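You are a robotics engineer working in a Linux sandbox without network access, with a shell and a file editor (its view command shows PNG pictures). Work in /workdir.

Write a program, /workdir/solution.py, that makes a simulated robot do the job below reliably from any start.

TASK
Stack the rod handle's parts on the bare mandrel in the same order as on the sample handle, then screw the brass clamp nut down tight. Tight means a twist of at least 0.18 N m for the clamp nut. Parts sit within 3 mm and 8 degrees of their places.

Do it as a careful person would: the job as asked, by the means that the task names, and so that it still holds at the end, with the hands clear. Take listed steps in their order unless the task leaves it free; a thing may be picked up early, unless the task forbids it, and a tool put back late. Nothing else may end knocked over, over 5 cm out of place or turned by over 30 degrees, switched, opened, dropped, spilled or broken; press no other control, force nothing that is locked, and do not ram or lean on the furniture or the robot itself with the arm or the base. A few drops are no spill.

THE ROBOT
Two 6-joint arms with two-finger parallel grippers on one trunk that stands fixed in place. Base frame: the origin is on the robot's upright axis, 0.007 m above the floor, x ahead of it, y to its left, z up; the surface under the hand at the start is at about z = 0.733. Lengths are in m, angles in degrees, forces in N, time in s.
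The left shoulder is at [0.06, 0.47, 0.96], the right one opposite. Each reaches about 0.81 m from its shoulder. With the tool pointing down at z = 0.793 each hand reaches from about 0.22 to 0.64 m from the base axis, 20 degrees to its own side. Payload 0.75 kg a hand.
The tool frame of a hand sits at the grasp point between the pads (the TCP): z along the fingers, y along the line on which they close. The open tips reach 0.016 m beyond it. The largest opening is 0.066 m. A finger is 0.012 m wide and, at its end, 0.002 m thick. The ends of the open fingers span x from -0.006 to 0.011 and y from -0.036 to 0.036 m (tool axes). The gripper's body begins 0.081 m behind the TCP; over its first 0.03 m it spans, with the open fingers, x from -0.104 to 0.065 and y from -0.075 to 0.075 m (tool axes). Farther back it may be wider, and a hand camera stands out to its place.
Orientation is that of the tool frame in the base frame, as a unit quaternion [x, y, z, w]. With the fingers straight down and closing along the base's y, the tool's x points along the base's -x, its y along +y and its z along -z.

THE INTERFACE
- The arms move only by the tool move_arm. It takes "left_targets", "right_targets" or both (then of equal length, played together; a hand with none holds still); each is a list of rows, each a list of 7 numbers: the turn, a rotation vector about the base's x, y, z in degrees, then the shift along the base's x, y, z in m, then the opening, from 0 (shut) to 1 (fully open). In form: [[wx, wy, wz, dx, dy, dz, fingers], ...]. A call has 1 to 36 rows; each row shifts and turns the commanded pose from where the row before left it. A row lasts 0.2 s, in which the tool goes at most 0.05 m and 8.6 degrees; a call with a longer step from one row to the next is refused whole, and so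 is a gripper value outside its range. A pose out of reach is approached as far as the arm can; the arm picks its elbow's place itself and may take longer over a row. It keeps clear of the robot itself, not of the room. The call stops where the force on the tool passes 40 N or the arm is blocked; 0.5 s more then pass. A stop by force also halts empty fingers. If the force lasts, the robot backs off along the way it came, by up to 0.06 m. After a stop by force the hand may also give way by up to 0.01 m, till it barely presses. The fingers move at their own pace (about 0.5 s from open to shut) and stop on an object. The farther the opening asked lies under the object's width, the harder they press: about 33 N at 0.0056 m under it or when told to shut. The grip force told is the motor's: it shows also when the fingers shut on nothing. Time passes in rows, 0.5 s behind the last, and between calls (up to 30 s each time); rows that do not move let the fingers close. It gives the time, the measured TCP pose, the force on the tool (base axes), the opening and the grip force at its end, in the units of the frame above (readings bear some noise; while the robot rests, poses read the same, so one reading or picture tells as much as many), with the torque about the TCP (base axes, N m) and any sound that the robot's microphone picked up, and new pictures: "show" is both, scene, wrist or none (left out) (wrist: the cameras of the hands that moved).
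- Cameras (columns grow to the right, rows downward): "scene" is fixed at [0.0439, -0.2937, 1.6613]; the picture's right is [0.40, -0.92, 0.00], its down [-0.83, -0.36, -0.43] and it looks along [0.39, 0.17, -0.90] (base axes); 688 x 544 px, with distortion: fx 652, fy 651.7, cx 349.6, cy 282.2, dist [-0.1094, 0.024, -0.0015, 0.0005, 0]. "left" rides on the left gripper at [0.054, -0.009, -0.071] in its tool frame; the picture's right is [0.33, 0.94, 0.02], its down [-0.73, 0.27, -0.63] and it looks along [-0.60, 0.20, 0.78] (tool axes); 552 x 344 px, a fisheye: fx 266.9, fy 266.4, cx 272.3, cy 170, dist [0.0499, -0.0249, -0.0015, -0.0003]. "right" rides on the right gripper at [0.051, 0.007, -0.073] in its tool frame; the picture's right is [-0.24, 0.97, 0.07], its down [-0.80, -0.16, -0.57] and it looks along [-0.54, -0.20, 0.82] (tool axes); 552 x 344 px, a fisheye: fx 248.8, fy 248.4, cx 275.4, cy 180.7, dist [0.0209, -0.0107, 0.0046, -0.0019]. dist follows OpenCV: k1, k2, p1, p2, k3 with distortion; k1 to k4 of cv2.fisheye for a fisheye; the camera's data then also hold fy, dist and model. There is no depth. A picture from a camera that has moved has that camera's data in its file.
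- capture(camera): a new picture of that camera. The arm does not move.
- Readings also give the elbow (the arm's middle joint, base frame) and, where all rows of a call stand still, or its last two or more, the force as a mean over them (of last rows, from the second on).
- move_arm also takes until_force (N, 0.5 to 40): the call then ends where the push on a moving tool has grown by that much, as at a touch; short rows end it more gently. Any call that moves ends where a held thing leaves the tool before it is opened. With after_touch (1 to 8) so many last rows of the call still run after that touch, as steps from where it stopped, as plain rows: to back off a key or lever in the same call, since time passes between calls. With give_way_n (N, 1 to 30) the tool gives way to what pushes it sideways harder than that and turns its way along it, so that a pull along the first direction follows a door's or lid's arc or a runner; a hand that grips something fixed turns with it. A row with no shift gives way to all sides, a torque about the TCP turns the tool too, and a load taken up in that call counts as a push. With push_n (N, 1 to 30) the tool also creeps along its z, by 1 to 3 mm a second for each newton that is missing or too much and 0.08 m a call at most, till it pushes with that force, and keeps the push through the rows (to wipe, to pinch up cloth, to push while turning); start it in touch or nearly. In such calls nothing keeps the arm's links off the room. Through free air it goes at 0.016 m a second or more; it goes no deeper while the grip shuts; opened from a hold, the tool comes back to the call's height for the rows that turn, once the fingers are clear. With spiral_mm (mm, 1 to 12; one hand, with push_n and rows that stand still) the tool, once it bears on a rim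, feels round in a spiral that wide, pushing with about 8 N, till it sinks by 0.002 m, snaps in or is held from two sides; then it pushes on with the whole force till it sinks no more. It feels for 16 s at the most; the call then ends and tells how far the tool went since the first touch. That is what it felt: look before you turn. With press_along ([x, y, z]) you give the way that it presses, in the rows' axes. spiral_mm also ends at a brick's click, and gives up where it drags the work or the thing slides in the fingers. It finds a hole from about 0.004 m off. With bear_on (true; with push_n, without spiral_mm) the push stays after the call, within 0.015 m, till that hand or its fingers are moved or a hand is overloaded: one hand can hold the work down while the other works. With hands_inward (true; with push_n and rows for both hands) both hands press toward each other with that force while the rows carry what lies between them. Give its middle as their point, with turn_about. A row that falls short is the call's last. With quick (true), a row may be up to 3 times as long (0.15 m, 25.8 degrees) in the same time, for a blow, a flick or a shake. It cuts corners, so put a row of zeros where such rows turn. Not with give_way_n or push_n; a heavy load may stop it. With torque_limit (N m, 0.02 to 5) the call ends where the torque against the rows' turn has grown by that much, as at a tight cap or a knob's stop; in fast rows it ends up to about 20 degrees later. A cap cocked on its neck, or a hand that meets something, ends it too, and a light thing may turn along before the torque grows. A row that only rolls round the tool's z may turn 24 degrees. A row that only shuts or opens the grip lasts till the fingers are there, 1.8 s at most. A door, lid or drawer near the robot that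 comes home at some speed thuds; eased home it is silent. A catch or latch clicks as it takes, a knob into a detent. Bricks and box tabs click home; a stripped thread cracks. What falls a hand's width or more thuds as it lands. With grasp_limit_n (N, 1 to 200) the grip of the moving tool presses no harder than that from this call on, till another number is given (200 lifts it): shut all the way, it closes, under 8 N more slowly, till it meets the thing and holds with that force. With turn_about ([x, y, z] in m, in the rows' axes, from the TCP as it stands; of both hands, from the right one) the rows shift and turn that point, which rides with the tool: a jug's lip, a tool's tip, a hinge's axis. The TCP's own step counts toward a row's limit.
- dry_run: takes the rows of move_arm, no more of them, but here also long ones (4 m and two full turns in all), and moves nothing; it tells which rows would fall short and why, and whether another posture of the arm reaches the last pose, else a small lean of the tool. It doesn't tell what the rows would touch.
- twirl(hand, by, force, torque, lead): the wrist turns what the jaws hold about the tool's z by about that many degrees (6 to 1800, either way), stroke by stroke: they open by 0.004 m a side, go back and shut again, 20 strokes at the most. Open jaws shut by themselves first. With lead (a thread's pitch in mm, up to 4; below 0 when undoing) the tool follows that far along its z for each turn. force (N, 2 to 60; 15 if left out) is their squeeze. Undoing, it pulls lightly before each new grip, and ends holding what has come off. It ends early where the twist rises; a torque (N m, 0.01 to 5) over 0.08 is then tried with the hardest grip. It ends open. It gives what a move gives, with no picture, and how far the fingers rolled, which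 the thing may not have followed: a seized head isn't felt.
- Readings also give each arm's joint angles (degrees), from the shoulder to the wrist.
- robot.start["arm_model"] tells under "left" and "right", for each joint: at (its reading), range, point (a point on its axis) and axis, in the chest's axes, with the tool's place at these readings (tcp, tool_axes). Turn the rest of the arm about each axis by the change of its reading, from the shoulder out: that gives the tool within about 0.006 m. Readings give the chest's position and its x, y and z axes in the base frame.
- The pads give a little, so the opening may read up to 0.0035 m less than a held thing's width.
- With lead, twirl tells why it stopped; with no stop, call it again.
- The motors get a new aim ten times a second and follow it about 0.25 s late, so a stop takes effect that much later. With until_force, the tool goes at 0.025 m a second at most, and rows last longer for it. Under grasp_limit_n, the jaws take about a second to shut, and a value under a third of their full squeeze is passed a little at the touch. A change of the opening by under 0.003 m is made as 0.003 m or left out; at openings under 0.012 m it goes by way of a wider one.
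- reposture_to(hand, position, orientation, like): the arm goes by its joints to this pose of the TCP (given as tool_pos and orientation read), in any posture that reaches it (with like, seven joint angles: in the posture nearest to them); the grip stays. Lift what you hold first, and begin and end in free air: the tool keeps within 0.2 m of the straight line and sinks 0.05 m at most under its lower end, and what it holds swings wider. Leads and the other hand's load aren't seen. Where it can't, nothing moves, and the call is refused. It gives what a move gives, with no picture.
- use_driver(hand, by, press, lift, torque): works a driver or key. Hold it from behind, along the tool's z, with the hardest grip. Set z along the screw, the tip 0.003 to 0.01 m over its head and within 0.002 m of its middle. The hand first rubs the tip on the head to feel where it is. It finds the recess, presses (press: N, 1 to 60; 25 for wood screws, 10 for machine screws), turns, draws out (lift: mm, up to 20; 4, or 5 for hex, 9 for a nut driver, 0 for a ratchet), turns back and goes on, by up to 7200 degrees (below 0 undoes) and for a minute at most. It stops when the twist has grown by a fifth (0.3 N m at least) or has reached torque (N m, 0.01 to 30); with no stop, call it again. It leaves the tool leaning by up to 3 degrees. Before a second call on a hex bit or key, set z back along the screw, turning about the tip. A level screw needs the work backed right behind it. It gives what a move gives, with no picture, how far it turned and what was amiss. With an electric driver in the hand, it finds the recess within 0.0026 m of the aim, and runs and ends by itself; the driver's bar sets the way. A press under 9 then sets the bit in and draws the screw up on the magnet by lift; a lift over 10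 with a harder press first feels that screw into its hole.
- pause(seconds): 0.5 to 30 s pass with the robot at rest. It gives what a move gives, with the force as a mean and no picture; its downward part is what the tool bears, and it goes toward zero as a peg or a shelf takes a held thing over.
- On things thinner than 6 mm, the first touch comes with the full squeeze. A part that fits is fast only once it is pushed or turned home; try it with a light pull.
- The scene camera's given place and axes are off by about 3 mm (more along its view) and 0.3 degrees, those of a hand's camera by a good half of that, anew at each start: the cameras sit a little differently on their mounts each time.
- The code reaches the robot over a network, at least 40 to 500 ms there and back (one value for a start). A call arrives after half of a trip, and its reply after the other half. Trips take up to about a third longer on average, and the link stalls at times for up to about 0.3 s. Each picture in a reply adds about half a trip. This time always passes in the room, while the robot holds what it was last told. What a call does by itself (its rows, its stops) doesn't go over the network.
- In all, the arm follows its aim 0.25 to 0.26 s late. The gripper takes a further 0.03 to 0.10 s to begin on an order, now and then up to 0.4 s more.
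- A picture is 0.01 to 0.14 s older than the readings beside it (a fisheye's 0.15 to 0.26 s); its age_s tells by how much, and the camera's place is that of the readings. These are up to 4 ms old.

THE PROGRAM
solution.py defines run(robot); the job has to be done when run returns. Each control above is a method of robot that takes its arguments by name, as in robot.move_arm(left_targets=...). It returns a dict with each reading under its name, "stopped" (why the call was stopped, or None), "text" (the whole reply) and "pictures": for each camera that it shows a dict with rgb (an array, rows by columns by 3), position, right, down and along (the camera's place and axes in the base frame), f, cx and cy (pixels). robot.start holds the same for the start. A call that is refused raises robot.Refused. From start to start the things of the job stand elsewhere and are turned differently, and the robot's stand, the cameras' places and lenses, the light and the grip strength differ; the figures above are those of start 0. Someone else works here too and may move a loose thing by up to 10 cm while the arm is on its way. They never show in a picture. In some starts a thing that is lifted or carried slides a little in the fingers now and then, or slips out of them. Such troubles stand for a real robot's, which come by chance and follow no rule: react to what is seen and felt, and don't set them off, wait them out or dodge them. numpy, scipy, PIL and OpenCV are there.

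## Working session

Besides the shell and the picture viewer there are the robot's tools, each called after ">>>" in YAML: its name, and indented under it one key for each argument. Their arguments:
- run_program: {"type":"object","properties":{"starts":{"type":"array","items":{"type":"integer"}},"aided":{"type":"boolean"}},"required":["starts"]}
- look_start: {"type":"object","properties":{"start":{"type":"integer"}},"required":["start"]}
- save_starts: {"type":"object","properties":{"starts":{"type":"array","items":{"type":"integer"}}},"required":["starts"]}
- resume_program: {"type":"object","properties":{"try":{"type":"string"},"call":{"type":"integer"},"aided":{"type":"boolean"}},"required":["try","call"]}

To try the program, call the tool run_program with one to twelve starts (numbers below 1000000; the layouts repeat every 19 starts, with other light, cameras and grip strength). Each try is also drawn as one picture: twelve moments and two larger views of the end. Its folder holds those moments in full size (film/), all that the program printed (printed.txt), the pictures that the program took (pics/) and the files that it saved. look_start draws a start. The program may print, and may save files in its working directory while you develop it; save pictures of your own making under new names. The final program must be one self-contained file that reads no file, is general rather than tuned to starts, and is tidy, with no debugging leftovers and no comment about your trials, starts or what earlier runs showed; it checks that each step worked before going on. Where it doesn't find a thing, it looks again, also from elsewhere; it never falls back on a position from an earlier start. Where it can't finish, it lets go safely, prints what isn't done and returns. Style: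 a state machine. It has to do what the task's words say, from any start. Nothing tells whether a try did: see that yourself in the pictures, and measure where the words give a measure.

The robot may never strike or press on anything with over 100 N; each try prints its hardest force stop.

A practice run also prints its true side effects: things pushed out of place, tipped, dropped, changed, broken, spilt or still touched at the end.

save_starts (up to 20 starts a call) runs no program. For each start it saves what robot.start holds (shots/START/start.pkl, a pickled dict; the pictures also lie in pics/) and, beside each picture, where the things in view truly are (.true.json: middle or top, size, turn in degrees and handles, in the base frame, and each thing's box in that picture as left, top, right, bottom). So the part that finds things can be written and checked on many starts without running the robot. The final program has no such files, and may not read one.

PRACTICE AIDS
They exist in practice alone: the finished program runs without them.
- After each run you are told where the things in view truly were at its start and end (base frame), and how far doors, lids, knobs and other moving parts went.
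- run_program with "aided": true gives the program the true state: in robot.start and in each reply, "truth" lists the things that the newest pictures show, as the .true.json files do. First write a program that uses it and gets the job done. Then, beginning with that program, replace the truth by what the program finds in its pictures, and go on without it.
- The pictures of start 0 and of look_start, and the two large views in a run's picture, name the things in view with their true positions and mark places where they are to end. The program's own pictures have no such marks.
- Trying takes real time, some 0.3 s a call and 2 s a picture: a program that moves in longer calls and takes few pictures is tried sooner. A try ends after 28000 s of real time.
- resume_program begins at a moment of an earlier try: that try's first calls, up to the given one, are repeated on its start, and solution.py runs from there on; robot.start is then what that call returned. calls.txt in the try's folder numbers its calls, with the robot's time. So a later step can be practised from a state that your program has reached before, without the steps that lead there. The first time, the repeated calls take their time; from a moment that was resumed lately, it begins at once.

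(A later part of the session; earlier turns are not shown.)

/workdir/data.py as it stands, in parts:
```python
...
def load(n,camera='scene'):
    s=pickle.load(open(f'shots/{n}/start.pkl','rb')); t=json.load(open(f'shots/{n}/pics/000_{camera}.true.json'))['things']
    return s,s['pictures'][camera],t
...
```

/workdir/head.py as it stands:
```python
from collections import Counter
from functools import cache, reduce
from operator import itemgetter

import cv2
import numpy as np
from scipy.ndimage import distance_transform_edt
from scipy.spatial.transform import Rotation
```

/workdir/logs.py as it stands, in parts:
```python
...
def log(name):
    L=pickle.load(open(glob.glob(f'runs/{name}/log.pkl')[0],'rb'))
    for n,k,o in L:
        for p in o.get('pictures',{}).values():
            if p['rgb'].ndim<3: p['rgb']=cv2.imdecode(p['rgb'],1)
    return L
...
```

```bash
cd /workdir && cat src/30_room.py; sed -n 1,62p src/10_geometry.py
```

```text
# ---------------------------------------------------------------- free space

SHELF_FRONT, SHELF_TOP = 0.178, 0.836  # the robot's own shelf, which overhangs the table
BENCH, BENCH_REACH = np.array([0.39, 0.0, 0.0]), (0.3, 0.5)
CELL, LAYER = 0.004, 0.015


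def hand_balls(opening):
    """Spheres (x, y, z, radius) in the tool frame that cover the hand; the first six are its fingertips."""
    half = opening * 500
    finger = [(0, 1, 10, 6), (1, 3, -2, 8), (2, 7, -18, 12), (2, 14, -38, 18), (0, 20, -62, 24)]
    balls = [(x, side * (half + y), z, r) for x, y, z, r in finger for side in (-1, 1)]
    balls += [(x, y, -92, 20) for x in (-12, 12) for y in (-58, -30, 30, 58)]
    balls += [(0, 0, -105, 34), (0, 0, -140, 36), (0, 0, -190, 42), (52, 0, -84, 17), (-93, 0, -118, 33), (-50, 0, -125, 26)]
    return np.array(balls) / 1000 - [0, 0, FINGERTIP, 0]


def comfortable(side, pos, axes):
    q = np.degrees(inverse(side, pos, axes))
    near = np.linalg.norm(pos - HAND * axes[..., 2] - SHOULDER[side], axis=-1) < REACH - 0.014
    return near & (q[..., 1] < 66) & (abs(q[..., 3]) < 75) & (q[..., 4] > 20) & (q[..., 4] < 117) & (abs(q[..., 5]) < 160)


class Room:
    """What stands in the hand's way: known upright cylinders, and whatever else hides the table."""

    def __init__(self, view, table, posts):
        self.table = table
        self.posts = np.array(posts)  # x, y, radius, top
        self.cells = grid(BENCH + table * UP, BENCH_REACH, CELL)
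        bare = view.bare.copy()
        self.elbow_room = distance_transform_edt(view.pick(bare, view.project(self.cells)) > 0, CELL)
        for x, y, radius, top in self.posts:
            view.cover(bare, np.array([x, y, table]), radius + 0.009, top - table)
        columns = self.cells[:, :, None] + np.arange(7)[:, None] * LAYER * UP
        solid = np.logical_and.accumulate(view.pick(bare, view.project(columns)) == 0, axis=2)
        self.clutter = distance_transform_edt(~np.pad(solid, ((0, 0), (0, 0), (0, 6))), (CELL, CELL, LAYER))

    def safety(self, side, pos, axes, opening, target):
        """For tool poses: the gap to the known things other than `target`, and the gap to the clutter."""
        balls = hand_balls(opening)
        centres = pos[..., None, :] + balls[:, :3] @ np.swapaxes(axes, -1, -2)
        q = inverse(side, pos, axes)
        forearm = (rot(2, q[..., 0]) @ rot(1, q[..., 1] + q[..., 2] - np.pi / 2))[..., None, :, 0]
        wrist = (pos - HAND * axes[..., 2])[..., None, :]
        centres = np.concatenate([centres, wrist - forearm * np.arange(0.04, 0.25, 0.04)[:, None]], -2)
        radii = np.concatenate([balls[:, 3], np.full(6, 0.036)])
        posts = self.posts[(apart(self.posts, target) > 0.018) | (self.posts[:, 3] > self.table + 0.1)]
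        beside = np.concatenate([apart(centres[..., None, :], posts) - posts[:, 2], centres[..., :1] - SHELF_FRONT], -1)
        over = centres[..., 2:] - np.append(posts[:, 3], SHELF_TOP)
        gap = np.hypot(np.maximum(beside, 0), np.maximum(over, 0)) + np.minimum(np.maximum(beside, over), 0)
        gap = gap.min(-1) - radii
        gap[..., :6] *= 2  # the fingertips are guided more closely than the rest
        index = np.round((centres - self.cells[0, 0]) / (CELL, CELL, LAYER)).astype(int)
        index = np.clip(index, 0, np.array(self.clutter.shape) - 1)
        return gap.min(-1), (self.clutter[tuple(np.moveaxis(index, -1, 0))] - radii).min(-1)

    def grasp(self, side, foot, opening, tilts, short=0.0):
        """The best way for this hand to bring its fingertips to `foot`, or `short` of it: (merit, gap, heading, tilt)."""
        ways = [(bearing(side, foot) + swing, tilt) for swing in range(-150, 151, 10) for tilt in tilts]
        axes = np.array([attitude(*way) for way in ways])
        pos = foot - short * rot(2, np.radians(ways)[:, 0])[..., 0]
        gap, loose = self.safety(side, pos, axes, opening, foot)
        swing, tilt = (np.array(ways) - [bearing(side, foot), 0]).T
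        merit = np.minimum(gap, 0.03) + 0.4 * (np.clip(loose, -0.02, 0.03) - 0.03) - 2e-5 * abs(swing) - 1.5e-4 * abs(tilt - tilts[0])
        merit[~comfortable(side, pos, axes)] = -1
        best = merit.argmax()
        return merit[best], gap[best], *ways[best]

    def free_spot(self, giver, taker, opening, giver_tilt, taker_tilt):
        """A roomy place on the table that suits both hands, and the giving hand's way there."""
        spots, room = self.cells[::5, ::5].reshape(-1, 3), self.elbow_room[::5, ::5].ravel()
        options = []
        for spot, free in zip(spots[room > 0.025], room[room > 0.025]):
            if max(apart(spot, SHOULDER[giver]), apart(spot, SHOULDER[taker])) < 0.7:
                merit, _, *way = self.grasp(giver, spot, opening, [giver_tilt])
                beyond = spot + 0.02 * unit(at_height(spot - SHOULDER[taker], 0.0))  # where the part may just as well come to stand
                merit = min(merit, *(self.grasp(taker, place, opening, [taker_tilt])[0] for place in (spot, beyond)), 0.02)
                options.append((merit + 0.5 * min(free, 0.05) - 0.01 * apart(spot, SHOULDER[taker]) - 0.05 * max(abs(spot[1]) - 0.15, 0), spot, way))
        return max(options, key=first)[1:]
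# ---------------------------------------------------------------- geometry

UP = np.array([0.0, 0.0, 1.0])
DOWN = np.diag([-1.0, 1.0, -1.0])

first = itemgetter(0)


def unit(v):
    return v / np.linalg.norm(v, axis=-1, keepdims=True)


def rot(axis, angle):
    """Rotation matrices about one of the coordinate axes."""
    angle = np.asarray(angle, float)
    m = np.zeros(angle.shape + (3, 3))
    i, j = (axis + 1) % 3, (axis + 2) % 3
    m[..., axis, axis] = 1
    m[..., i, i] = m[..., j, j] = np.cos(angle)
    m[..., j, i] = np.sin(angle)
    m[..., i, j] = -np.sin(angle)
    return m


def turn(rotvec):
    return Rotation.from_rotvec(rotvec).as_matrix()


def rotvec(matrix):
    return Rotation.from_matrix(matrix).as_rotvec()


def attitude(heading, tilt):
    """Tool axes with the fingers leaning from straight down towards `heading` (degrees)."""
    return rot(2, np.radians(heading)) @ rot(1, -np.radians(tilt)) @ DOWN


def way_of(axes, ahead):
    """The heading, within half a turn of `ahead`, and the tilt of these tool axes."""
    _, y, z = axes.T
    swing = (np.degrees(np.arctan2(-y[0], y[1])) - ahead + 180) % 360 - 180
    return np.array([ahead + swing, np.degrees(np.arcsin(np.cross(y, UP) @ z))])


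def sideways(axis):
    """Two unit vectors square to `axis` and to each other."""
    return np.linalg.svd(axis[None])[2][1:]


def swing_onto(a, b):
    """The smallest rotation that takes the direction `a` to `b`."""
    return Rotation.align_vectors([b], [a])[0].as_matrix()


def at_height(xy, z):
    xy = np.asarray(xy, float)[..., :2]
    return np.concatenate([xy, np.broadcast_to(z, xy.shape[:-1])[..., None]], -1)


def apart(a, b):
    """Horizontal distance."""
    return np.linalg.norm(np.asarray(a)[..., :2] - np.asarray(b)[..., :2], axis=-1)
```

```bash
cd /workdir && cat src/20_vision.py src/25_fit.py; sed -n 266,279p src/40_job.py
```

```text
# ---------------------------------------------------------------- what things look like

# Colours as logs of (brightness against the table's, red/green and blue/green against the robot's grey): mean, spread.
COLOURS = {
    "table": ((-0.05, 0.0, 0.0), (0.22, 0.025, 0.03)),
    "black": ((-1.05, 0.0, 0.0), (0.27, 0.04, 0.06)),
    "blue": ((-0.65, -0.6, 0.6), (0.45, 0.22, 0.2)),
    "red": ((-0.85, 1.15, 0.0), (0.45, 0.3, 0.28)),
    "cork": ((0.02, 0.17, -0.32), (0.22, 0.05, 0.07)),
    "dull cork": ((-0.35, 0.185, -0.33), (0.3, 0.05, 0.08)),
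    "burl": ((-0.7, 0.215, -0.14), (0.2, 0.05, 0.06)),
    "brass": ((-0.5, 0.21, -0.76), (0.45, 0.07, 0.2)),
    "silver": ((-0.12, 0.0, -0.02), (0.35, 0.03, 0.04)),
    "mirror": ((-0.12, 0.0, -0.02), (0.35, 0.03, 0.04)),
    "slate": ((-0.38, -0.05, 0.06), (0.17, 0.03, 0.04)),
    "wood": ((-0.44, 0.19, -0.22), (0.2, 0.045, 0.06)),
    "yellow": ((-0.1, 0.1, -0.76), (0.28, 0.09, 0.2)),
}
SHADES, SHADE_SPREAD = (-0.5, -0.15, 0.2), np.float32([0.05, 0.015, 0.015])  # what an upright face may add to these
RIVALS = {"cork": ["brass", "burl"], "dull cork": ["brass"], "burl": ["black", "cork"], "brass": ["cork"], "yellow": ["cork"], "black": ["burl"]}

# Turned outlines from the foot up: (height mm, radius mm, colour from there to the next point).
OUTLINES = {
    "butt ring": [(0, 13.5, "black"), (2, 14.8, "black"), (11, 14.8, "black"), (14, 13, "black")],
    "blue ring": [(0, 13.5, "blue"), (0.7, 14, "blue"), (7.3, 14, "blue"), (8, 13.5, "blue")],
    "red ring": [(0, 13.5, "red"), (0.7, 14, "red"), (7.3, 14, "red"), (8, 13.5, "red")],
    "burl ring": [(0, 13.5, "burl"), (0.7, 14, "burl"), (11.3, 14, "burl"), (12, 13.5, "burl")],
    "long cork": [(0, 13, "dull cork"), (12, 13.9, "dull cork"), (24, 14.2, "dull cork"), (36, 13.9, "dull cork"), (48, 13, "cork")],
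    "short cork": [(0, 13, "dull cork"), (6.5, 13.9, "dull cork"), (13, 14.2, "dull cork"), (19.5, 13.9, "dull cork"), (26, 13, "cork")],
    "reel seat": [(0, 12.5, "mirror"), (8.5, 12.5, "silver"), (13.7, 10, "black"), (38.2, 10, "black"), (41.2, 12.5, "silver"),
                  (51, 12.5, "black"), (60, 12.6, "black")],
    "winding check": [(0.7, 12, "silver"), (10, 8.1, "silver")],
    "clamp nut": [(5, 14.5, "brass"), (15, 14.5, "brass")],
    "stand": [(0, 50, "black"), (18, 50, "slate")],
    "sample": [(0, 43, "wood"), (21, 43, "wood")],
    "blank": [(0, 4, "black"), (12, 4, "black")],
    "rod": [(-30, 4, "steel"), (-21, 4, "thread"), (-1.4, 4, "thread"), (0, 3.05, "steel")],
    "tip": [(-13, 4, "thread"), (-1.4, 4, "thread"), (0, 3.05, "steel")],
    "bottle": [(203, 16, "yellow"), (216, 16, "yellow")],
}
STOCK = ["butt ring", "blue ring", "blue ring", "red ring", "burl ring", "burl ring",
         "long cork", "short cork", "reel seat", "winding check"]
NUT = "clamp nut"
LOOSE = sorted(set(STOCK)) + [NUT]
BORE = 0.00425
FLUTED, FLUTES, FLUTE_DEPTH = (NUT, "reel seat"), 14, 0.041  # round the top band; as a share of its radius
MANDREL, STACK_BASE = 0.242, 0.021


def outline(kind, scale):
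    """Heights and radii in metres."""
    return np.array([point[:2] for point in OUTLINES[kind]]).T * (1 if kind == "bottle" else scale) / 1000


def circle(count, start=0.0, end=2 * np.pi):
    angle = start + (np.arange(count) + 0.5) / count * (end - start)
    return np.stack([np.cos(angle), np.sin(angle), 0 * angle], -1)


def grid(centre, reach, step):
    """Points of a level square grid."""
    x, y = (np.arange(-r, r + step / 2, step) for r in np.broadcast_to(reach, 2))
    return centre + at_height(np.stack(np.meshgrid(x, y, indexing="ij"), -1), 0.0)


class View:
    """A picture with its camera."""

    def __init__(self, picture):
        self.data = picture
        self.pos = np.array(picture["position"])
        self.axes = np.array([picture["right"], picture["down"], picture["along"]]).T
        self.rgb = np.asarray(picture["rgb"], np.float32)
        self.tones, self.bare, self.grey, self.maps = None, None, None, {}

    def swing(self, rotation, pivot):
        """Correct the camera's pose by a rotation about `pivot`."""
        self.pos, self.axes = pivot + rotation @ (self.pos - pivot), rotation @ self.axes
        return self

    def project(self, points):
        x, y, z = np.moveaxis((points - self.pos) @ self.axes, -1, 0)
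        k = self.data["dist"]
        if self.data["model"] == "fisheye":
            r = np.hypot(x, y) + 1e-12
            t = np.arctan2(r, z)
            gain = t * (1 + t**2 * np.polyval(k[::-1], np.minimum(t**2, 2.0))) / r
            a, b = x * gain, y * gain
        else:
            x, y = x / z, y / z
            r2 = x * x + y * y
            gain = 1 + r2 * (k[0] + r2 * (k[1] + r2 * k[4]))
            a = x * gain + 2 * k[2] * x * y + k[3] * (r2 + 2 * x * x)
            b = y * gain + 2 * k[3] * x * y + k[2] * (r2 + 2 * y * y)
        return np.stack([self.data["f"] * a + self.data["cx"], self.data["fy"] * b + self.data["cy"]], -1)

    def sighted(self, point, z):
        """The point at height `z` that the camera sees in the same direction as `point`."""
        return self.pos + (point - self.pos) * (z - self.pos[2]) / (point[2] - self.pos[2])

    @staticmethod
    def pick(image, pixels):
        """The image's values at these pixels; zero outside it."""
        flat = pixels.reshape(-1, 2).astype(np.float32)
        rows = np.pad(flat, ((0, 1024 - len(flat) % 1024), (0, 0))).reshape(-1, 1024, 2)
        values = cv2.remap(image, rows, None, cv2.INTER_LINEAR)
        return values.reshape((-1,) + image.shape[2:])[:len(flat)].reshape(pixels.shape[:-1] + image.shape[2:])

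    def balance(self, table_points):
        """Find the bare table, whose colour is the main bright one at these points, and relate all colours to it."""
        r, g, b = np.moveaxis(np.log(cv2.GaussianBlur(self.rgb, (0, 0), 0.8) + 12), -1, 0)
        tones = np.stack([(r + g + b) / 3, r - g, b - g], -1)
        seen = self.pick(cv2.blur(tones, (3, 3)), self.project(table_points)).reshape(-1, 3)
        seen = seen[seen[:, 0] > np.percentile(seen[seen[:, 0] > 0, 0], 90) - 0.35]
        seen = seen[::len(seen) // 600 + 1]
        alike = np.linalg.norm(seen[:, None, 1:] - seen[:, 1:], axis=-1) < 0.03
        tones = tones - np.median(seen[alike[alike.sum(1).argmax()]], 0)
        slope = np.hypot(*np.gradient(cv2.GaussianBlur(tones, (0, 0), 0.8), axis=(0, 1))).max(-1)
        plain = (slope < 0.022) & (np.hypot(tones[..., 1], tones[..., 2]) < 0.11) & (tones[..., 0] > -0.7)
        count, regions = cv2.connectedComponents(cv2.erode(plain.astype(np.uint8), None), connectivity=4)
        size = np.bincount(regions.ravel())
        light, red, blue = (np.bincount(regions.ravel(), tones[..., i].ravel()) / size for i in range(3))
        bare = ((np.arange(count) > 0) & (size > 400) & (light > -0.3) & (np.hypot(red, blue) < 0.055))[regions].astype(np.float32)
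        for width in (301, 91):
            tones -= cv2.blur(bare[..., None] * tones, (width, width)) / (cv2.blur(bare, (width, width)) + 0.02)[..., None]
        self.tones, self.bare = tones, cv2.dilate(bare.astype(np.uint8), None, iterations=2)
        self.grey = np.median(tones[(tones[..., 0] < -0.45) & (g > 3.5)], 0) * np.float32([0, 1, 1])

    def density(self, colour):
        mean, spread = np.float32(COLOURS[colour])
        return np.exp(-0.5 * (((self.tones - mean - self.grey * (colour != "table")) / spread) ** 2).sum(-1))

    def share(self, colour, points):
        """How well the picture has this colour at a set of points, from 0 to 1. Points outside it count little."""
        if colour not in self.maps:
            own = self.density(colour)
            rival = sum(self.density(other) for other in RIVALS.get(colour, ()))
            rival = rival + (colour != "table") * 3 * self.density("table")
            self.maps[colour] = np.stack([own / (own + rival + np.float32(0.02)), np.ones_like(own)], -1)
        share, seen = np.moveaxis(self.pick(self.maps[colour], self.project(points)).mean(-2), -1, 0)
        return share / (0.1 + 0.9 * seen)

    def around(self, feet, shape):
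        """`shape` placed on each foot, turned so that its x points to the camera."""
        x = unit(at_height(self.pos - feet, 0.0) + 1e-9)[..., None, :]
        return feet[..., None, :] + shape[:, :1] * x + shape[:, 1:2] * np.cross(UP, x) + shape[:, 2:] * UP

    def cover(self, mask, foot, radius, height):
        """Mark an upright cylinder's pixels in `mask`."""
        rims = np.concatenate([foot + circle(16) * radius + z * UP for z in (0, height)])
        cv2.fillConvexPoly(mask, cv2.convexHull(self.project(rims).round().astype(np.int32)), 1)

    def likeness(self, kind, feet, scale):
        """How well an upright thing of this kind standing at each of `feet` explains the picture."""
        z, r = outline(kind, scale)
        colours = [point[2] for point in OUTLINES[kind]]
        distance = np.linalg.norm(self.pos - feet, axis=-1)
        steep, slant = (self.pos[2] - feet[:, 2]) / distance, apart(self.pos, feet) / distance
        blur = max(0.0025, 2.2 * distance.mean() / self.data["f"])

        def mean(colour, shape):
            return self.share(colour, self.around(feet, shape))

        face = np.concatenate([circle(10) * (BORE + (r[-1] - BORE) * k) for k in (0.4, 0.7)]) + z[-1] * UP
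        area = steep * np.pi * r[-1] ** 2
        inside = area * mean(colours[-1], face)
        deep = np.array([blur / max(steep.mean(), 0.5), blur, 0])
        before, behind = circle(6, -1.5, 1.5), circle(6, 1.64, 4.64)
        spill = [mean(colours[0], before * (r[0] + deep) + z[0] * UP),
                 mean(colours[-1], behind * (r.max() + deep) + z[-1] * UP)]
        for i in range(len(z) - 1):
            at = (np.arange(4) + 0.5) / 4
            zs, rs = z[i] + at * (z[i + 1] - z[i]), r[i] + at * (r[i + 1] - r[i])
            band = (r[i] + r[i + 1]) * (slant * (z[i + 1] - z[i]) + np.pi * steep * max(r[i] - r[i + 1] - 0.002, 0))
            inside = inside + band * mean(colours[i], np.concatenate([circle(4, -1.1, 1.1) * b + a * UP for a, b in zip(zs, rs)]))
            area = area + band
        score = inside / area * (1 - np.mean(spill, 0)) * (1 - 0.3 * np.max(spill, 0))
        if kind != "bottle":
            ground = np.concatenate([before * (r[0] + 2 * deep), behind * (r.max() + 2 * deep) + z[-1] * UP])
            score = score * np.clip(0.3 + 1.1 * mean("table", ground), 0, 1)
        if kind != "stand":
            light = np.ascontiguousarray(self.tones[..., 0])
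            hole = self.pick(light, self.project(self.around(feet, circle(4) * BORE * 0.4 + z[-1] * UP))).mean(-1)
            top = self.pick(light, self.project(self.around(feet, face))).mean(-1)
            if colours[-1] in ("cork", "silver"):
                score = score * np.clip(0.35 + 2 * (top - hole), 0.2, 1)
            elif colours[-1] == "black":
                score = score * np.clip(0.85 + 2 * (top - hole), 0.4, 1)
            elif kind == "bottle":
                score = score * np.clip(1.2 - 3 * (top - hole), 0.2, 1)
        return score

    def search(self, kind, feet, scale, least=0.3):
        """Places among `feet` where this kind of thing seems to stand, best first, with their scores."""
        feet = feet.reshape(-1, 3)
        z, r = outline(kind, scale)
        feet = feet[self.share(OUTLINES[kind][-1][2], feet[:, None] + circle(3) * 0.72 * r[-1] + z[-1] * UP) > 0.25]
        if not len(feet):
            return []
        score, found = self.likeness(kind, feet, scale), []
        while score.max() > least and len(found) < 6:
            best = score.argmax()
            near = apart(feet, feet[best]) < 1.5 * r.max()
            weight = np.maximum(score - 0.93 * score[best], 0) * near
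            found.append((float(score[best]), weight @ feet / weight.sum()))
            score = score * ~near
        return found


# ---------------------------------------------------------------- exact poses from edges


class Edges:
    """The colour edges of a view, and the poses of turned things that fit them."""

    def __init__(self, view, scale):
        self.view, self.scale = view, scale
        self.phase = 0.0  # of the flutes
        rgb = cv2.GaussianBlur(view.rgb, (0, 0), 0.7)
        grey = rgb.mean(-1, keepdims=True)
        level = cv2.GaussianBlur(grey, (0, 0), 6)[..., None] + 40
        channels = np.concatenate([grey, 1.5 * cv2.GaussianBlur(rgb[..., ::2] - grey, (0, 0), 0.7)], -1)
        self.slopes = [cv2.Sobel(channels, cv2.CV_32F, *order, scale=1 / 8) / level for order in ((1, 0), (0, 1))]

    def contour(self, kind, foot, axis):
        """Points and tangents of the edges that a thing shows to the camera, evenly spread over the picture."""
        z, r = outline(kind, self.scale)
        colours = [point[2] for point in OUTLINES[kind]]
        high = (self.view.pos - foot) @ axis
        x = unit(self.view.pos - foot - high * axis)
        far = (self.view.pos - foot) @ x
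        limb = (r[:-1] + np.diff(r) / np.diff(z) * (high - z[:-1])) / far  # cosine at which each band turns away
        limbs, ring = np.concatenate([[2.0], limb, [-2.0]]), circle(96)
        arcs = [(ring, BORE * self.scale, z[-1])] * (kind in LOOSE)
        for i in reversed(range(int(z[0] < 0), len(z))):
            below, above = ring[:, 0] > limbs[i], ring[:, 0] > limbs[i + 1]
            crease = colours[i] != colours[i - 1] or (i == len(z) - 1 and z[i] - z[i - 1] > 0.003)
            arcs.append((ring[(below != above) | (above & crease)], r[i], z[i]))
        points = [arc * radius + height * UP for arc, radius, height in arcs]
        tangents = [np.cross(UP, arc) for arc, _, _ in arcs]
        for i in np.flatnonzero(abs(limb) < 1):
            at = np.arange(0.0005, z[i + 1] - z[i], 0.001)[:, None] / (z[i + 1] - z[i])
            for sign in (-1, 1):
                out = np.array([limb[i], sign * np.sqrt(1 - limb[i] ** 2), 0])
                a, b = out * r[i] + z[i] * UP, out * r[i + 1] + z[i + 1] * UP
                points.append(a + at * (b - a))
                tangents.append(0 * at + unit(b - a))
        points, tangents = np.concatenate(points), np.concatenate(tangents)
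        sight = np.array([far, 0, high]) - points
        crossing = points[:, None] + sight[:, None] * ((z - points[:, 2:]) / sight[:, 2:])[..., None]
        seen = ~((z > points[:, 2:] + 0.001) & (apart(crossing, np.zeros(2)) < r - 0.0001)).any(1)
        if kind in FLUTED:
            rim = (points[:, 2] >= z[-2]) & (apart(points, np.zeros(2)) > 2 * BORE)
            seen &= ~rim | (tangents[:, 2] == 0)
            out = at_height(points, 0.0) * rim[:, None] * FLUTE_DEPTH
            wave = FLUTES * np.arctan2(points[:, 1:2], points[:, :1]) + self.phase
            points, tangents = points + out * np.cos(wave), tangents - out * np.sin(wave) * FLUTES / r[-1]
        frame = np.array([x, np.cross(axis, x), axis])
        points, tangents = foot + points[seen] @ frame, tangents[seen] @ frame
        pixels = self.view.project(points)
        inside = ((pixels > 1) & (pixels < np.array(self.view.rgb.shape[1::-1]) - 2)).all(1, keepdims=True)
        even = np.unique(pixels // 2 * inside, axis=0, return_index=True)[1]
        return points[even], tangents[even]

    def across(self, points, tangents):
        """Pixels of edge points and the unit normals of the edges there."""
        pixels = self.view.project(points)
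        along = unit(self.view.project(points + 1e-4 * tangents) - pixels)
        return pixels, along[..., ::-1] * [1, -1]

    def strength(self, pixels, normals):
        """How clear an edge with these normals is at these pixels, from 0 to 1."""
        dx, dy = (View.pick(slope, pixels) for slope in self.slopes)
        nx, ny = normals[..., :1], normals[..., 1:]
        slope = np.sqrt(np.maximum(((dx * nx + dy * ny) ** 2 - 2 * (dx * ny - dy * nx) ** 2).sum(-1), 0))
        return slope / (slope + 0.02)

    def nearest(self, pixels, normals, spread):
        """For each point the distance along its normal to the likeliest edge, and that edge's strength."""
        steps = np.arange(-2.5 * spread - 1, 2.5 * spread + 1.1, 0.5)
        profile = self.strength(pixels[:, None] + steps[:, None] * normals[:, None], normals[:, None])
        profile = cv2.GaussianBlur(profile / (1 - profile), (5, 1), 1.0)
        before, here, after = profile[:, :-2], profile[:, 1:-1], profile[:, 2:]
        clear = here / (1 + here) * ((here >= before) & (here > after))
        best = np.arange(len(pixels)), (clear**2 * np.exp(-0.5 * (steps[1:-1] / spread) ** 2)).argmax(1)
        shift = 0.25 * (after - before)[best] / np.maximum(2 * here - before - after, 1e-6)[best]
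        return steps[1:-1][best[1]] + np.clip(shift, -0.25, 0.25), clear[best]

    def score(self, kind, foot, axis, shifts):
        """For each shift of a thing: how much of its contour lies on edges while its top face stays plain."""
        points, tangents = self.contour(kind, foot, axis)
        normals = self.across(points, tangents)[1]
        z, r = outline(kind, self.scale)
        inner = BORE * self.scale * (kind in LOOSE)
        face = foot + z[-1] * axis + circle(8)[:, :2] @ sideways(axis) * (inner + r[-1]) * 0.48
        streaks = self.across(face, axis)[1]
        return np.concatenate([(self.strength(self.view.project(points + batch), normals) ** 2).mean(-1)
                               - 0.3 * (self.strength(self.view.project(face + batch), streaks) ** 2).mean(-1)
                               for batch in np.array_split(shifts[:, None], len(shifts) // 500 + 1)])

    def slide(self, kind, foot, axis, shifts):
        """The best of these shifts of a thing: its score and its foot."""
        shifts = shifts.reshape(-1, 3)
        score = self.score(kind, foot, axis, shifts)
        return score.max(), foot + shifts[score.argmax()]

    def fit(self, kind, foot, axis, lean, rise=0.1, spreads=(3, 3, 2, 2, 1.4, 1, 1, 1)):
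        """Refine a pose that is known to `lean` (radians) and `rise` (m): foot, axis, share of edges that agree."""
        first_foot, first_axis = foot, axis
        prior = np.diag(np.array([0.1, 0.1, rise, lean, lean]) ** -2.0)
        for spread in spreads:
            points, tangents = self.contour(kind, foot, axis)
            pixels, normals = self.across(points, tangents)
            gap, clear = self.nearest(pixels, normals, spread)
            sides = sideways(axis)
            moves = [*np.eye(3), *(np.cross(np.cross(axis, side), points - foot) for side in sides)]
            slopes = np.array([((self.view.project(points + 1e-5 * move) - pixels) * normals).sum(-1) for move in moves]).T / 1e-5
            pull, step = prior @ np.concatenate([first_foot - foot, sides @ (first_axis - axis)]), np.zeros(5)
            for width in (1.0, 0.6, 0.4):
                weight = clear**2 / (1 + ((gap - slopes @ step) / (width * spread)) ** 2)
                step = np.linalg.solve(slopes.T * weight @ slopes + prior, slopes.T @ (weight * gap) + pull)
            foot, axis = foot + step[:3], unit(axis + step[3:] @ sides)
        return foot, axis, float(np.mean((abs(gap - slopes @ step) < 1) & (clear > 0.4)))

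    def follow(self, kind, foot, axis, reach):
        """Find a thing again within `reach` of where it is expected."""
        tried = []
        for nearer in (0, 0.05, -0.05):
            start, slid = foot + nearer * (self.view.pos - foot), []
            for self.phase in np.arange(10 if kind in FLUTED else 1) * np.pi / 5:
                slid.append((*self.slide(kind, start, axis, grid(np.zeros(3), reach, 0.0005)), self.phase))
            _, start, self.phase = max(slid, key=first)
            tried.append(self.fit(kind, start, axis, lean=0.05))
            if tried[-1][2] > 0.65:
                break
        return max(tried, key=itemgetter(2))
        self.way = self.posture(arm, self.tip)
        note("tip", self.tip * 1000, "scale", round(self.scale, 3), "table", round(self.table, 4), np.degrees(rotvec(arm.level)), np.round(self.way), (tips - self.tip).ravel() * 1000)
        return self.rehearse

    def rehearse(self):
        """Go down to the tip with empty fingers, to learn how far the hand strays from its readings on that way."""
        arm, axes = self.worker, self.plumb.T @ attitude(*self.way)
        self.hover(self.tip, axes)
        view, edges = self.look(arm, self.tip)
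        foot = self.find_foot(view, edges, self.tip)
        if foot is None:
            self.tip = None
            raise Setback("the stand is not where it was")
        self.tip = self.fit_tip(edges, self.tip, 0.004, "rod")
```

```bash
cd /workdir && cat brief.py nn.sh show.py; python brief.py 034_start14 | cut -c1-200 | head -70
```

```text
import sys,re
for n in sys.argv[1:]:
    print('==',n); line=''
    for l in open(f'runs/{n}/notes.txt'):
        i,t=l.rstrip().split(' ',1); t2=re.sub(r'\s+',' ',t).replace('[ ','[').strip()
        if not t.startswith(' '):
            if line: print(line)
            line=f'{i} {t2[:70]}'
        elif t2.startswith('off'): line+=' o'+t2[3:t2.index(']')+1].strip()
        elif t2.startswith(('STOPPED','IN')): line+=' '+t2[:2]+t2[t2.index('['):t2.index(']')+1]
        elif t2.startswith('put'): line+=' PUT'
        elif not t2.startswith(('part','touch','held','tip','trail')): line+=' '+t2[:50]
    print(line)
# usage: nn.sh run from to
awk -v a=$2 -v b=$3 '$1>=a&&$1<=b' runs/$1/notes.txt | grep -v -E "trail|Setback: the .* not where" | tr -s ' ' | sed "s/\[ /[/g; s/'//g; s/; the commanded.*//" | cut -c1-130
import sys
from logs import *; from mont import mont
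# show.py scale cols run:i,j,k ...
ims=[];lab=[]
for a in sys.argv[3:]:
    n,ix=a.split(':'); L=pickle.load(open(f'runs/{n}/log.pkl','rb'))
    for i in map(int,ix.split(',')):
        while not L[i][2].get('pictures'): i-=1
        p=list(L[i][2]['pictures'].values())[0]; ims.append(cv2.imdecode(p['rgb'],1)[...,::-1]); lab.append(f'{n[4:]} {i}')
mont(ims,int(sys.argv[2]),'v/a.png',float(sys.argv[1]),lab)
== 034_start14
4 search 0.3 0.0 []
9 tip [377.4 107.7 974.2] scale 0.953 table 0.7435 [-4.9 1. -0. ] [-49. 
12 rehearse [377.9 106.1 974.2] rod [0.2 -1.6 230.7] stray [0.9 -0.4 -0. 
15 sample [394.6 204.5 738. ] 0.03 0.52 True
16 sample [394.5 198.5 738. ] 0.03 0.53 True
18 butt ring right [259.4 -78. ] [143. 10.] 0.012 0.027
19 Setback: the butt ring is not where it was
24 search 0.3 0.0 [(0.45, array([492.2, 119. ]))]
25 search 0.3 -0.2 [(0.81, array([256., -46.]))]
25 butt ring left [256. -46.] [-129. 30.] -0.001 0.013
27 Setback: the butt ring is not where it was
32 search 0.3 0.0 [(0.45, array([492.1, 118.9]))]
32 butt ring left [492.1 118.9] [-129. 30.] -0.019 0.007 kinds {'butt': 0.65} kinds {'butt': 0.25}
36 Setback: stopped in row 3 (left hand): the force on the tool passed it
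41 search 0.3 0.0 [(0.43, array([492. , 118.8]))]
42 search 0.3 -0.2 [(0.42, array([492. , 118.8]))]
43 search 0.48 -0.15 [(0.41, array([492. , 118.8]))]
45 search 0.3 0.2 [(0.56, array([492. , 118.8]))]
45 butt ring left [492. 118.8] [-129. 30.] -0.019 0.007 kinds {'butt': 0.63} kinds {'butt': 0.25}
48 Setback: stopped in row 4 (left hand): the force on the tool passed it
52 butt ring left [492. 118.7] [-129. 30.] -0.02 0.007 kinds {'butt': 0.67} kinds {'butt': 0.21}
55 Setback: stopped in row 4 (left hand): the force on the tool passed it
59 butt ring left [492.6 118.3] [-129. 30.] -0.02 0.006 kinds {'butt': 0.67} kinds {'butt': 0.23}
62 Setback: stopped in row 4 (left hand): the force on the tool passed it
66 butt ring left [492.2 118.7] [-129. 30.] -0.02 0.007 kinds {'butt': 0.66} kinds {'butt': 0.26}
69 Setback: stopped in row 4 (left hand): the force on the tool passed it
73 butt ring left [492.2 119. ] [-129. 30.] -0.02 0.007 kinds {'butt': 0.67} kinds {'butt': 0.27}
76 Setback: stopped in row 4 (left hand): the force on the tool passed it
80 butt ring left [492.3 119.1] [-129. 30.] -0.019 0.007 kinds {'butt': 0.64} kinds {'butt': 0.2}
83 Setback: stopped in row 4 (left hand): the force on the tool passed it
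87 butt ring left [492. 119.] [-129. 30.] -0.019 0.007 kinds {'butt': 0.66} kinds {'butt': 0.23}
90 Setback: stopped in row 4 (left hand): the force on the tool passed it
95 search 0.3 0.0 [(0.45, array([492. , 118.6]))]
95 butt ring left [492. 118.6] [-129. 30.] -0.02 0.006 kinds {'butt': 0.67} kinds {'butt': 0.21}
99 Setback: stopped in row 4 (left hand): the force on the tool passed it
102 Setback: out of reach
105 Not done: still to be put on the mandrel: butt ring, blue ring, blue r
105 Not done: the nut is not tight.
```

```bash
cd /workdir && sh nn.sh 034_start14 18 37; python show.py 0.9 3 034_start14:18,19,26,33,34,35; python - <<'E'
import pickle
L=pickle.load(open('runs/034_start14/log.pkl','rb'))
for i in (35,36): print(i, L[i][2]['text'][:900])
t=L[0][2]['truth']; t=t['things'] if isinstance(t,dict) else t
for x in t: print(x['name'],x.get('centre'),x.get('size'))
E
```

```text
18 butt ring right [259.4 -78. ] [143. 10.] 0.012 0.027
19 part [-18.5 16.4 -140.3] dz -17 [0.7 0.3] 0.49 0.31
19 part [-15.1 14.4 -96. ] dz 27 [1.2 -1.4] 0.74 0.89
19 part [-21.2 19.8 -170. ] dz -47 [0.2 -0.3] 0.42 0.11
24 search 0.3 0.0 [(0.45, array([492.2, 119. ]))]
25 search 0.3 -0.2 [(0.81, array([256., -46.]))]
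25 butt ring left [256. -46.] [-129. 30.] -0.001 0.013
27 part [-7.8 -39.9 -131.3] dz -36 [0.1 0.4] 0.44 0.34
27 part [-3.5 -34.2 -90.7] dz 5 [0.7 0.8] 0.53 0.13
27 part [1.3 -24. -121.9] dz -26 [0.2 0. ] 0.44 0.54
32 search 0.3 0.0 [(0.45, array([492.1, 118.9]))]
32 butt ring left [492.1 118.9] [-129. 30.] -0.019 0.007
34 part [-1.1 10.2 -99.1] dz -3 [1.6 2.9] 0.75 0.66
34 kinds {butt: 0.65}
35 part [0.5 5.1 -60.1] dz -7 [1.5 2.2] 0.62 0.27
35 kinds {butt: 0.25}
36 Setback: stopped in row 3 (left hand): the force on the tool passed its limit at 59 N (the readings
35 time_s: 134.6
left_tool_pos: [0.4932, 0.1318, 0.8114]
left_orientation: [0.88, 0.415, -0.215, 0.083]
left_force: [-6.5, 7.5, 24.8]
left_mean force: [-5.96, 5.79, 24.12]
left_moment: [-0.07, -0.13, -0.01]
left_grip_width: 0.0414
left_finger_force: 0.1
left_joint angles: [28.9, 55.2, 0.0, 52.8, 26.0, 80.3, -107.0]
left_elbow: [0.305, 0.3351, 1.0829]
right_tool_pos: [0.2409, -0.5377, 1.0837]
right_orientation: [0.0, 1.0, 0.004, -0.003]
right_force: [4.1, -0.4, 3.2]
right_mean force: [2.59, -0.32, 3.91]
right_moment: [0.08, 0.16, -0.05]
right_grip_width: 0.066
right_finger_force: 0.1
right_joint angles: [-20.8, -30.9, 0.0, 114.1, 0.2, 97.3, -20.8]
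right_elbow: [-0.0361, -0.433, 1.2481]
left joints allow a turn about the tool's z of: [60.0, -280.0]
chest position: [-0.0007, 0.0, 0.9602]
chest axes: [[1.0, 0.0, 0.0007], [0.0, 1.0, -0.0001], [-0.0007, 0.0001, 1.0]]
36 time_s: 136.7
left_tool_pos: [0.493, 0.1314, 0.8108]
left_orientation: [0.879, 0.415, -0.216, 0.091]
left_force: [-1.6, 3.5, 4.4]
left_moment: [-0.1, -0.21, 0.09]
left_grip_width: 0.0434
left_finger_force: 0.1
left_joint angles: [28.8, 54.7, 0.0, 53.9, 26.8, 79.3, -107.8]
left_elbow: [0.3049, 0.3359, 1.0848]
right_tool_pos: [0.2409, -0.5377, 1.0837]
right_orientation: [0.0, 1.0, 0.004, -0.003]
right_force: [1.2, -0.2, 0.9]
right_moment: [0.11, 0.13, 0.02]
right_grip_width: 0.066
right_finger_force: 0.1
right_joint angles: [-20.8, -30.9, 0.0, 114.1, 0.2, 97.3, -20.8]
right_elbow: [-0.0361, -0.433, 1.2481]
left joints allow a turn about the tool's z of: [60.0, -280.0]
chest position: [-0.0002, -0.0001, 0.9602]
chest axes: [[1.0, -0.0001, 0.0002], [0.0001, 1.0, 0.0], [-0.0002, 0.0, 1.0]]
stops so far: 1, the hardest at 59 N
stopped in row 3 (left hand): the force on the tool passed its limi
mandrel stand [0.372, 0.097, 0.856] [0.095, 0.095, 0.23]
butt ring [0.49, 0.124, 0.748] [0.029, 0.029, 0.013]
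trim ring [0.328, 0.195, 0.745] [0.027, 0.027, 0.008]
long cork grip [0.336, -0.102, 0.764] [0.027, 0.027, 0.046]
burl ring [0.383, -0.061, 0.747] [0.027, 0.027, 0.011]
trim ring [0.39, -0.18, 0.745] [0.027, 0.027, 0.008]
rod reel seat [0.257, -0.074, 0.77] [0.025, 0.025, 0.057]
trim ring [0.341, -0.248, 0.745] [0.027, 0.027, 0.008]
short cork grip [0.358, -0.011, 0.754] [0.027, 0.027, 0.025]
burl ring [0.284, -0.021, 0.747] [0.027, 0.027, 0.011]
winding check [0.292, 0.166, 0.746] [0.023, 0.023, 0.01]
clamp nut [0.423, -0.01, 0.749] [0.028, 0.028, 0.014]
lid [0.492, 0.039, 0.951] [0.032, 0.032, 0.013]
water bottle [0.492, 0.039, 0.848] [0.064, 0.064, 0.213]
soaking tub [0.547, -0.093, 0.779] [0.134, 0.131, 0.075]
sample rod handle [0.4, 0.201, 0.858] [0.068, 0.068, 0.233]
```

View /workdir/v/a.png

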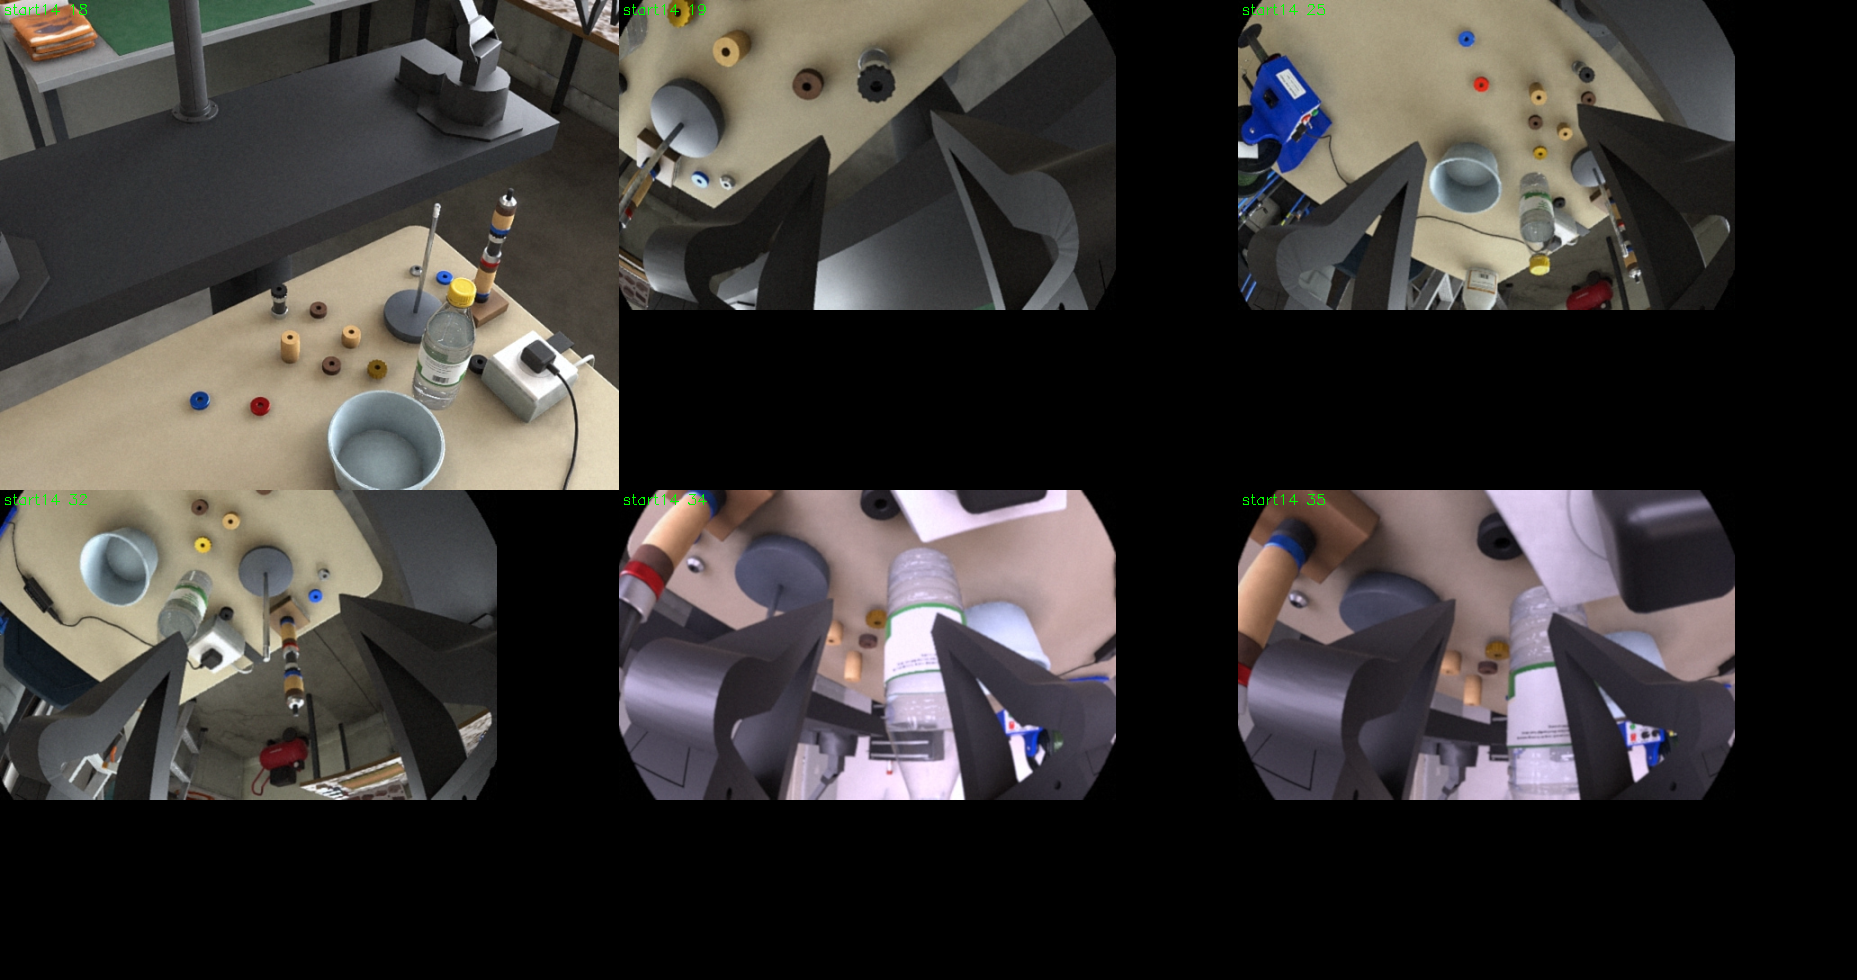

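```bash
cd /workdir && ls shots | tr '\n' ' '; ls shots/14 shots/14/pics; python - <<'E'
import json,glob
for s in (14,33,13,32):
    f=glob.glob(f'shots/{s}/pics/*scene*.true.json')[0]
    t=json.load(open(f)); t=t['things'] if isinstance(t,dict) else t
    print(s,[(x['name'][:8],[round(v*1000) for v in x['centre'][:2]]) for x in t])
E
cat mont.py; cat logs.py | head -40; cat lib.py; cat replay.py | head -40
```

```text
0 1 10 11 12 13 14 15 16 17 18 19 2 20 21 22 23 24 25 26 27 28 29 3 30 31 32 33 34 35 36 37 38 4 5 6 7 8 9 shots/14:
pics
start.pkl

shots/14/pics:
000_left.json
000_left.png
000_left.true.json
000_right.json
000_right.png
000_right.true.json
000_scene.json
000_scene.png
000_scene.true.json
14 [('mandrel ', [372, 97]), ('butt rin', [490, 124]), ('trim rin', [328, 195]), ('long cor', [336, -102]), ('burl rin', [383, -61]), ('trim rin', [390, -180]), ('rod reel', [257, -74]), ('trim rin', [341, -248]), ('short co', [358, -11]), ('burl rin', [284, -21]), ('winding ', [292, 166]), ('clamp nu', [423, -10]), ('lid', [492, 39]), ('water bo', [492, 39]), ('soaking ', [547, -93]), ('sample r', [400, 201])]
33 [('mandrel ', [372, 97]), ('butt rin', [490, 124]), ('trim rin', [328, 195]), ('long cor', [336, -102]), ('burl rin', [383, -61]), ('trim rin', [390, -180]), ('rod reel', [257, -74]), ('trim rin', [341, -248]), ('short co', [358, -11]), ('burl rin', [284, -21]), ('winding ', [292, 166]), ('clamp nu', [423, -10]), ('lid', [492, 39]), ('sample r', [400, 201]), ('water bo', [492, 39]), ('spooler ', [552, 157])]
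13 [('mandrel ', [350, 106]), ('butt rin', [228, 80]), ('trim rin', [339, -199]), ('long cor', [284, -107]), ('burl rin', [312, -47]), ('trim rin', [221, 232]), ('rod reel', [264, -42]), ('trim rin', [408, -54]), ('short co', [444, 216]), ('burl rin', [293, 267]), ('winding ', [222, -61]), ('clamp nu', [332, -136]), ('lid', [524, 121]), ('sample r', [374, 231]), ('spooler ', [548, 208]), ('water bo', [524, 121])]
32 [('mandrel ', [350, 106]), ('butt rin', [228, 80]), ('trim rin', [338, -199]), ('long cor', [284, -107]), ('burl rin', [312, -47]), ('trim rin', [221, 232]), ('rod reel', [264, -42]), ('trim rin', [408, -54]), ('short co', [444, 216]), ('burl rin', [293, 267]), ('winding ', [222, -61]), ('clamp nu', [332, -136]), ('lid', [524, 121]), ('sample r', [374, 231]), ('spooler ', [548, 208]), ('water bo', [524, 121])]
import cv2, numpy as np, sys
def mont(files,cols,out,scale=1.0,labels=None):
    ims=[cv2.imread(f) if isinstance(f,str) else f for f in files]
    ims=[cv2.resize(i,None,fx=scale,fy=scale,interpolation=cv2.INTER_CUBIC if scale>1 else cv2.INTER_AREA) for i in ims]
    h=max(i.shape[0] for i in ims); w=max(i.shape[1] for i in ims)
    rows=(len(ims)+cols-1)//cols
    M=np.zeros((rows*h,cols*w,3),np.uint8)
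    for k,i in enumerate(ims):
        i=i.copy()
        if labels: cv2.putText(i,str(labels[k]),(3,14),0,0.5,(0,255,0),1)
        M[k//cols*h:k//cols*h+i.shape[0],k%cols*w:k%cols*w+i.shape[1]]=i
    cv2.imwrite(out,M)
import pickle,glob
import cv2
def log(name):
    L=pickle.load(open(glob.glob(f'runs/{name}/log.pkl')[0],'rb'))
    for n,k,o in L:
        for p in o.get('pictures',{}).values():
            if p['rgb'].ndim<3: p['rgb']=cv2.imdecode(p['rgb'],1)
    return L
def pics(L,cams=('left','right')):
    return [(i,c,p,o) for i,(n,k,o) in enumerate(L) if i for c,p in o.get('pictures',{}).items() if c in cams]
def truth(o):
    t=o['truth']; return t['things'] if isinstance(t,dict) else t
import numpy as np
from scipy.spatial.transform import Rotation as _R
def tipof(o,c): return np.array(o[c+'_tool_pos'])+0.016*_R.from_quat(o[c+'_orientation']).as_matrix()[:,2]
def nearest(o,c): return min((t for t in truth(o) if 'size' in t),key=lambda t:np.linalg.norm((t['centre']-tipof(o,c))[:2]))
def exact(name):
    """log with the lossless pictures"""
    import os
    L=pickle.load(open(f'runs/{name}/log.pkl','rb'))
    for c in ('scene','left','right'):
        fs=sorted(glob.glob(f'runs/{name}/pics/*_{c}.png'),key=lambda f:int(os.path.basename(f).split('_')[0]))
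        ps=[o['pictures'][c] for n,k,o in L if c in o.get('pictures',{})]
        if len(fs)!=len(ps): print('count',c,len(fs),len(ps))
        for j,p in enumerate(ps): p['rgb']=np.ascontiguousarray(cv2.imread(fs[j])[...,::-1]) if j<len(fs) else cv2.imdecode(p['rgb'],1)
    return L
import glob
exec(open('head.py').read()+''.join(open(f).read() for f in sorted(glob.glob('src/*.py'))))
np.set_printoptions(precision=3,suppress=True,linewidth=200)
# replay a logged run with its own solution.py; dump the Edges.follow cases and job snapshots
import sys,pickle,os,inspect,copy
import numpy as np
from logs import exact as log
name=sys.argv[1]; L=log(name); G={}
src=open(f'runs/{name}/solution.py').read(); src=src[:src.index('import pickle, time')]
exec(src,G); G['note']=lambda *a,**k:None; G['ORDER']=[0]
class End(Exception): pass
class Fake:
    start=L[0][2]; i=0
    class Refused(Exception): pass
    def __getattr__(s,n):
        def f(**k):
            s.i+=1
            if s.i>=len(L): raise End('end')
            m,kk,o=L[s.i]
            if m!=n or set(k)!=set(kk): raise End(f'diverged {s.i}')
            return o
        return f
R=Fake(); cases=[]; snaps={}
old=G['Edges'].follow
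def follow(e,kind,foot,axis,reach):
    out=old(e,kind,foot,axis,reach); st=[f.function for f in inspect.stack()[1:4]]; arm=job.hand
    cases.append(dict(run=name,i=R.i,by=st,kind=kind,foot=foot,axis=axis,reach=reach,pos=e.view.pos,axes=e.view.axes,scale=e.scale,out=out,hand=arm.pos,tool=arm.level@arm.axes,side=arm.side,table=job.table))
    return out
G['Edges'].follow=follow
job=G['Job'](R); job.setbacks=6; state=job.survey
try:
    while state and job.setbacks<18:
        snaps[R.i,state.__name__]=copy.deepcopy({k:v for k,v in vars(job).items() if k not in('robot','arms','room','worker','hand','scene')}|{'arms':{s:{k:v for k,v in vars(a).items() if k not in('robot','reply')} for s,a in job.arms.items()},'worker':getattr(job,'worker',job.hand).side,'hand':job.hand.side})
        try: state=state()
        except G['Setback']: job.setbacks+=1; state=job.recover
except End as e: print(name,e)
pickle.dump((cases,snaps),open(f'cases/{name}.pkl','wb')); print(name,len(cases),R.i,len(L))
```

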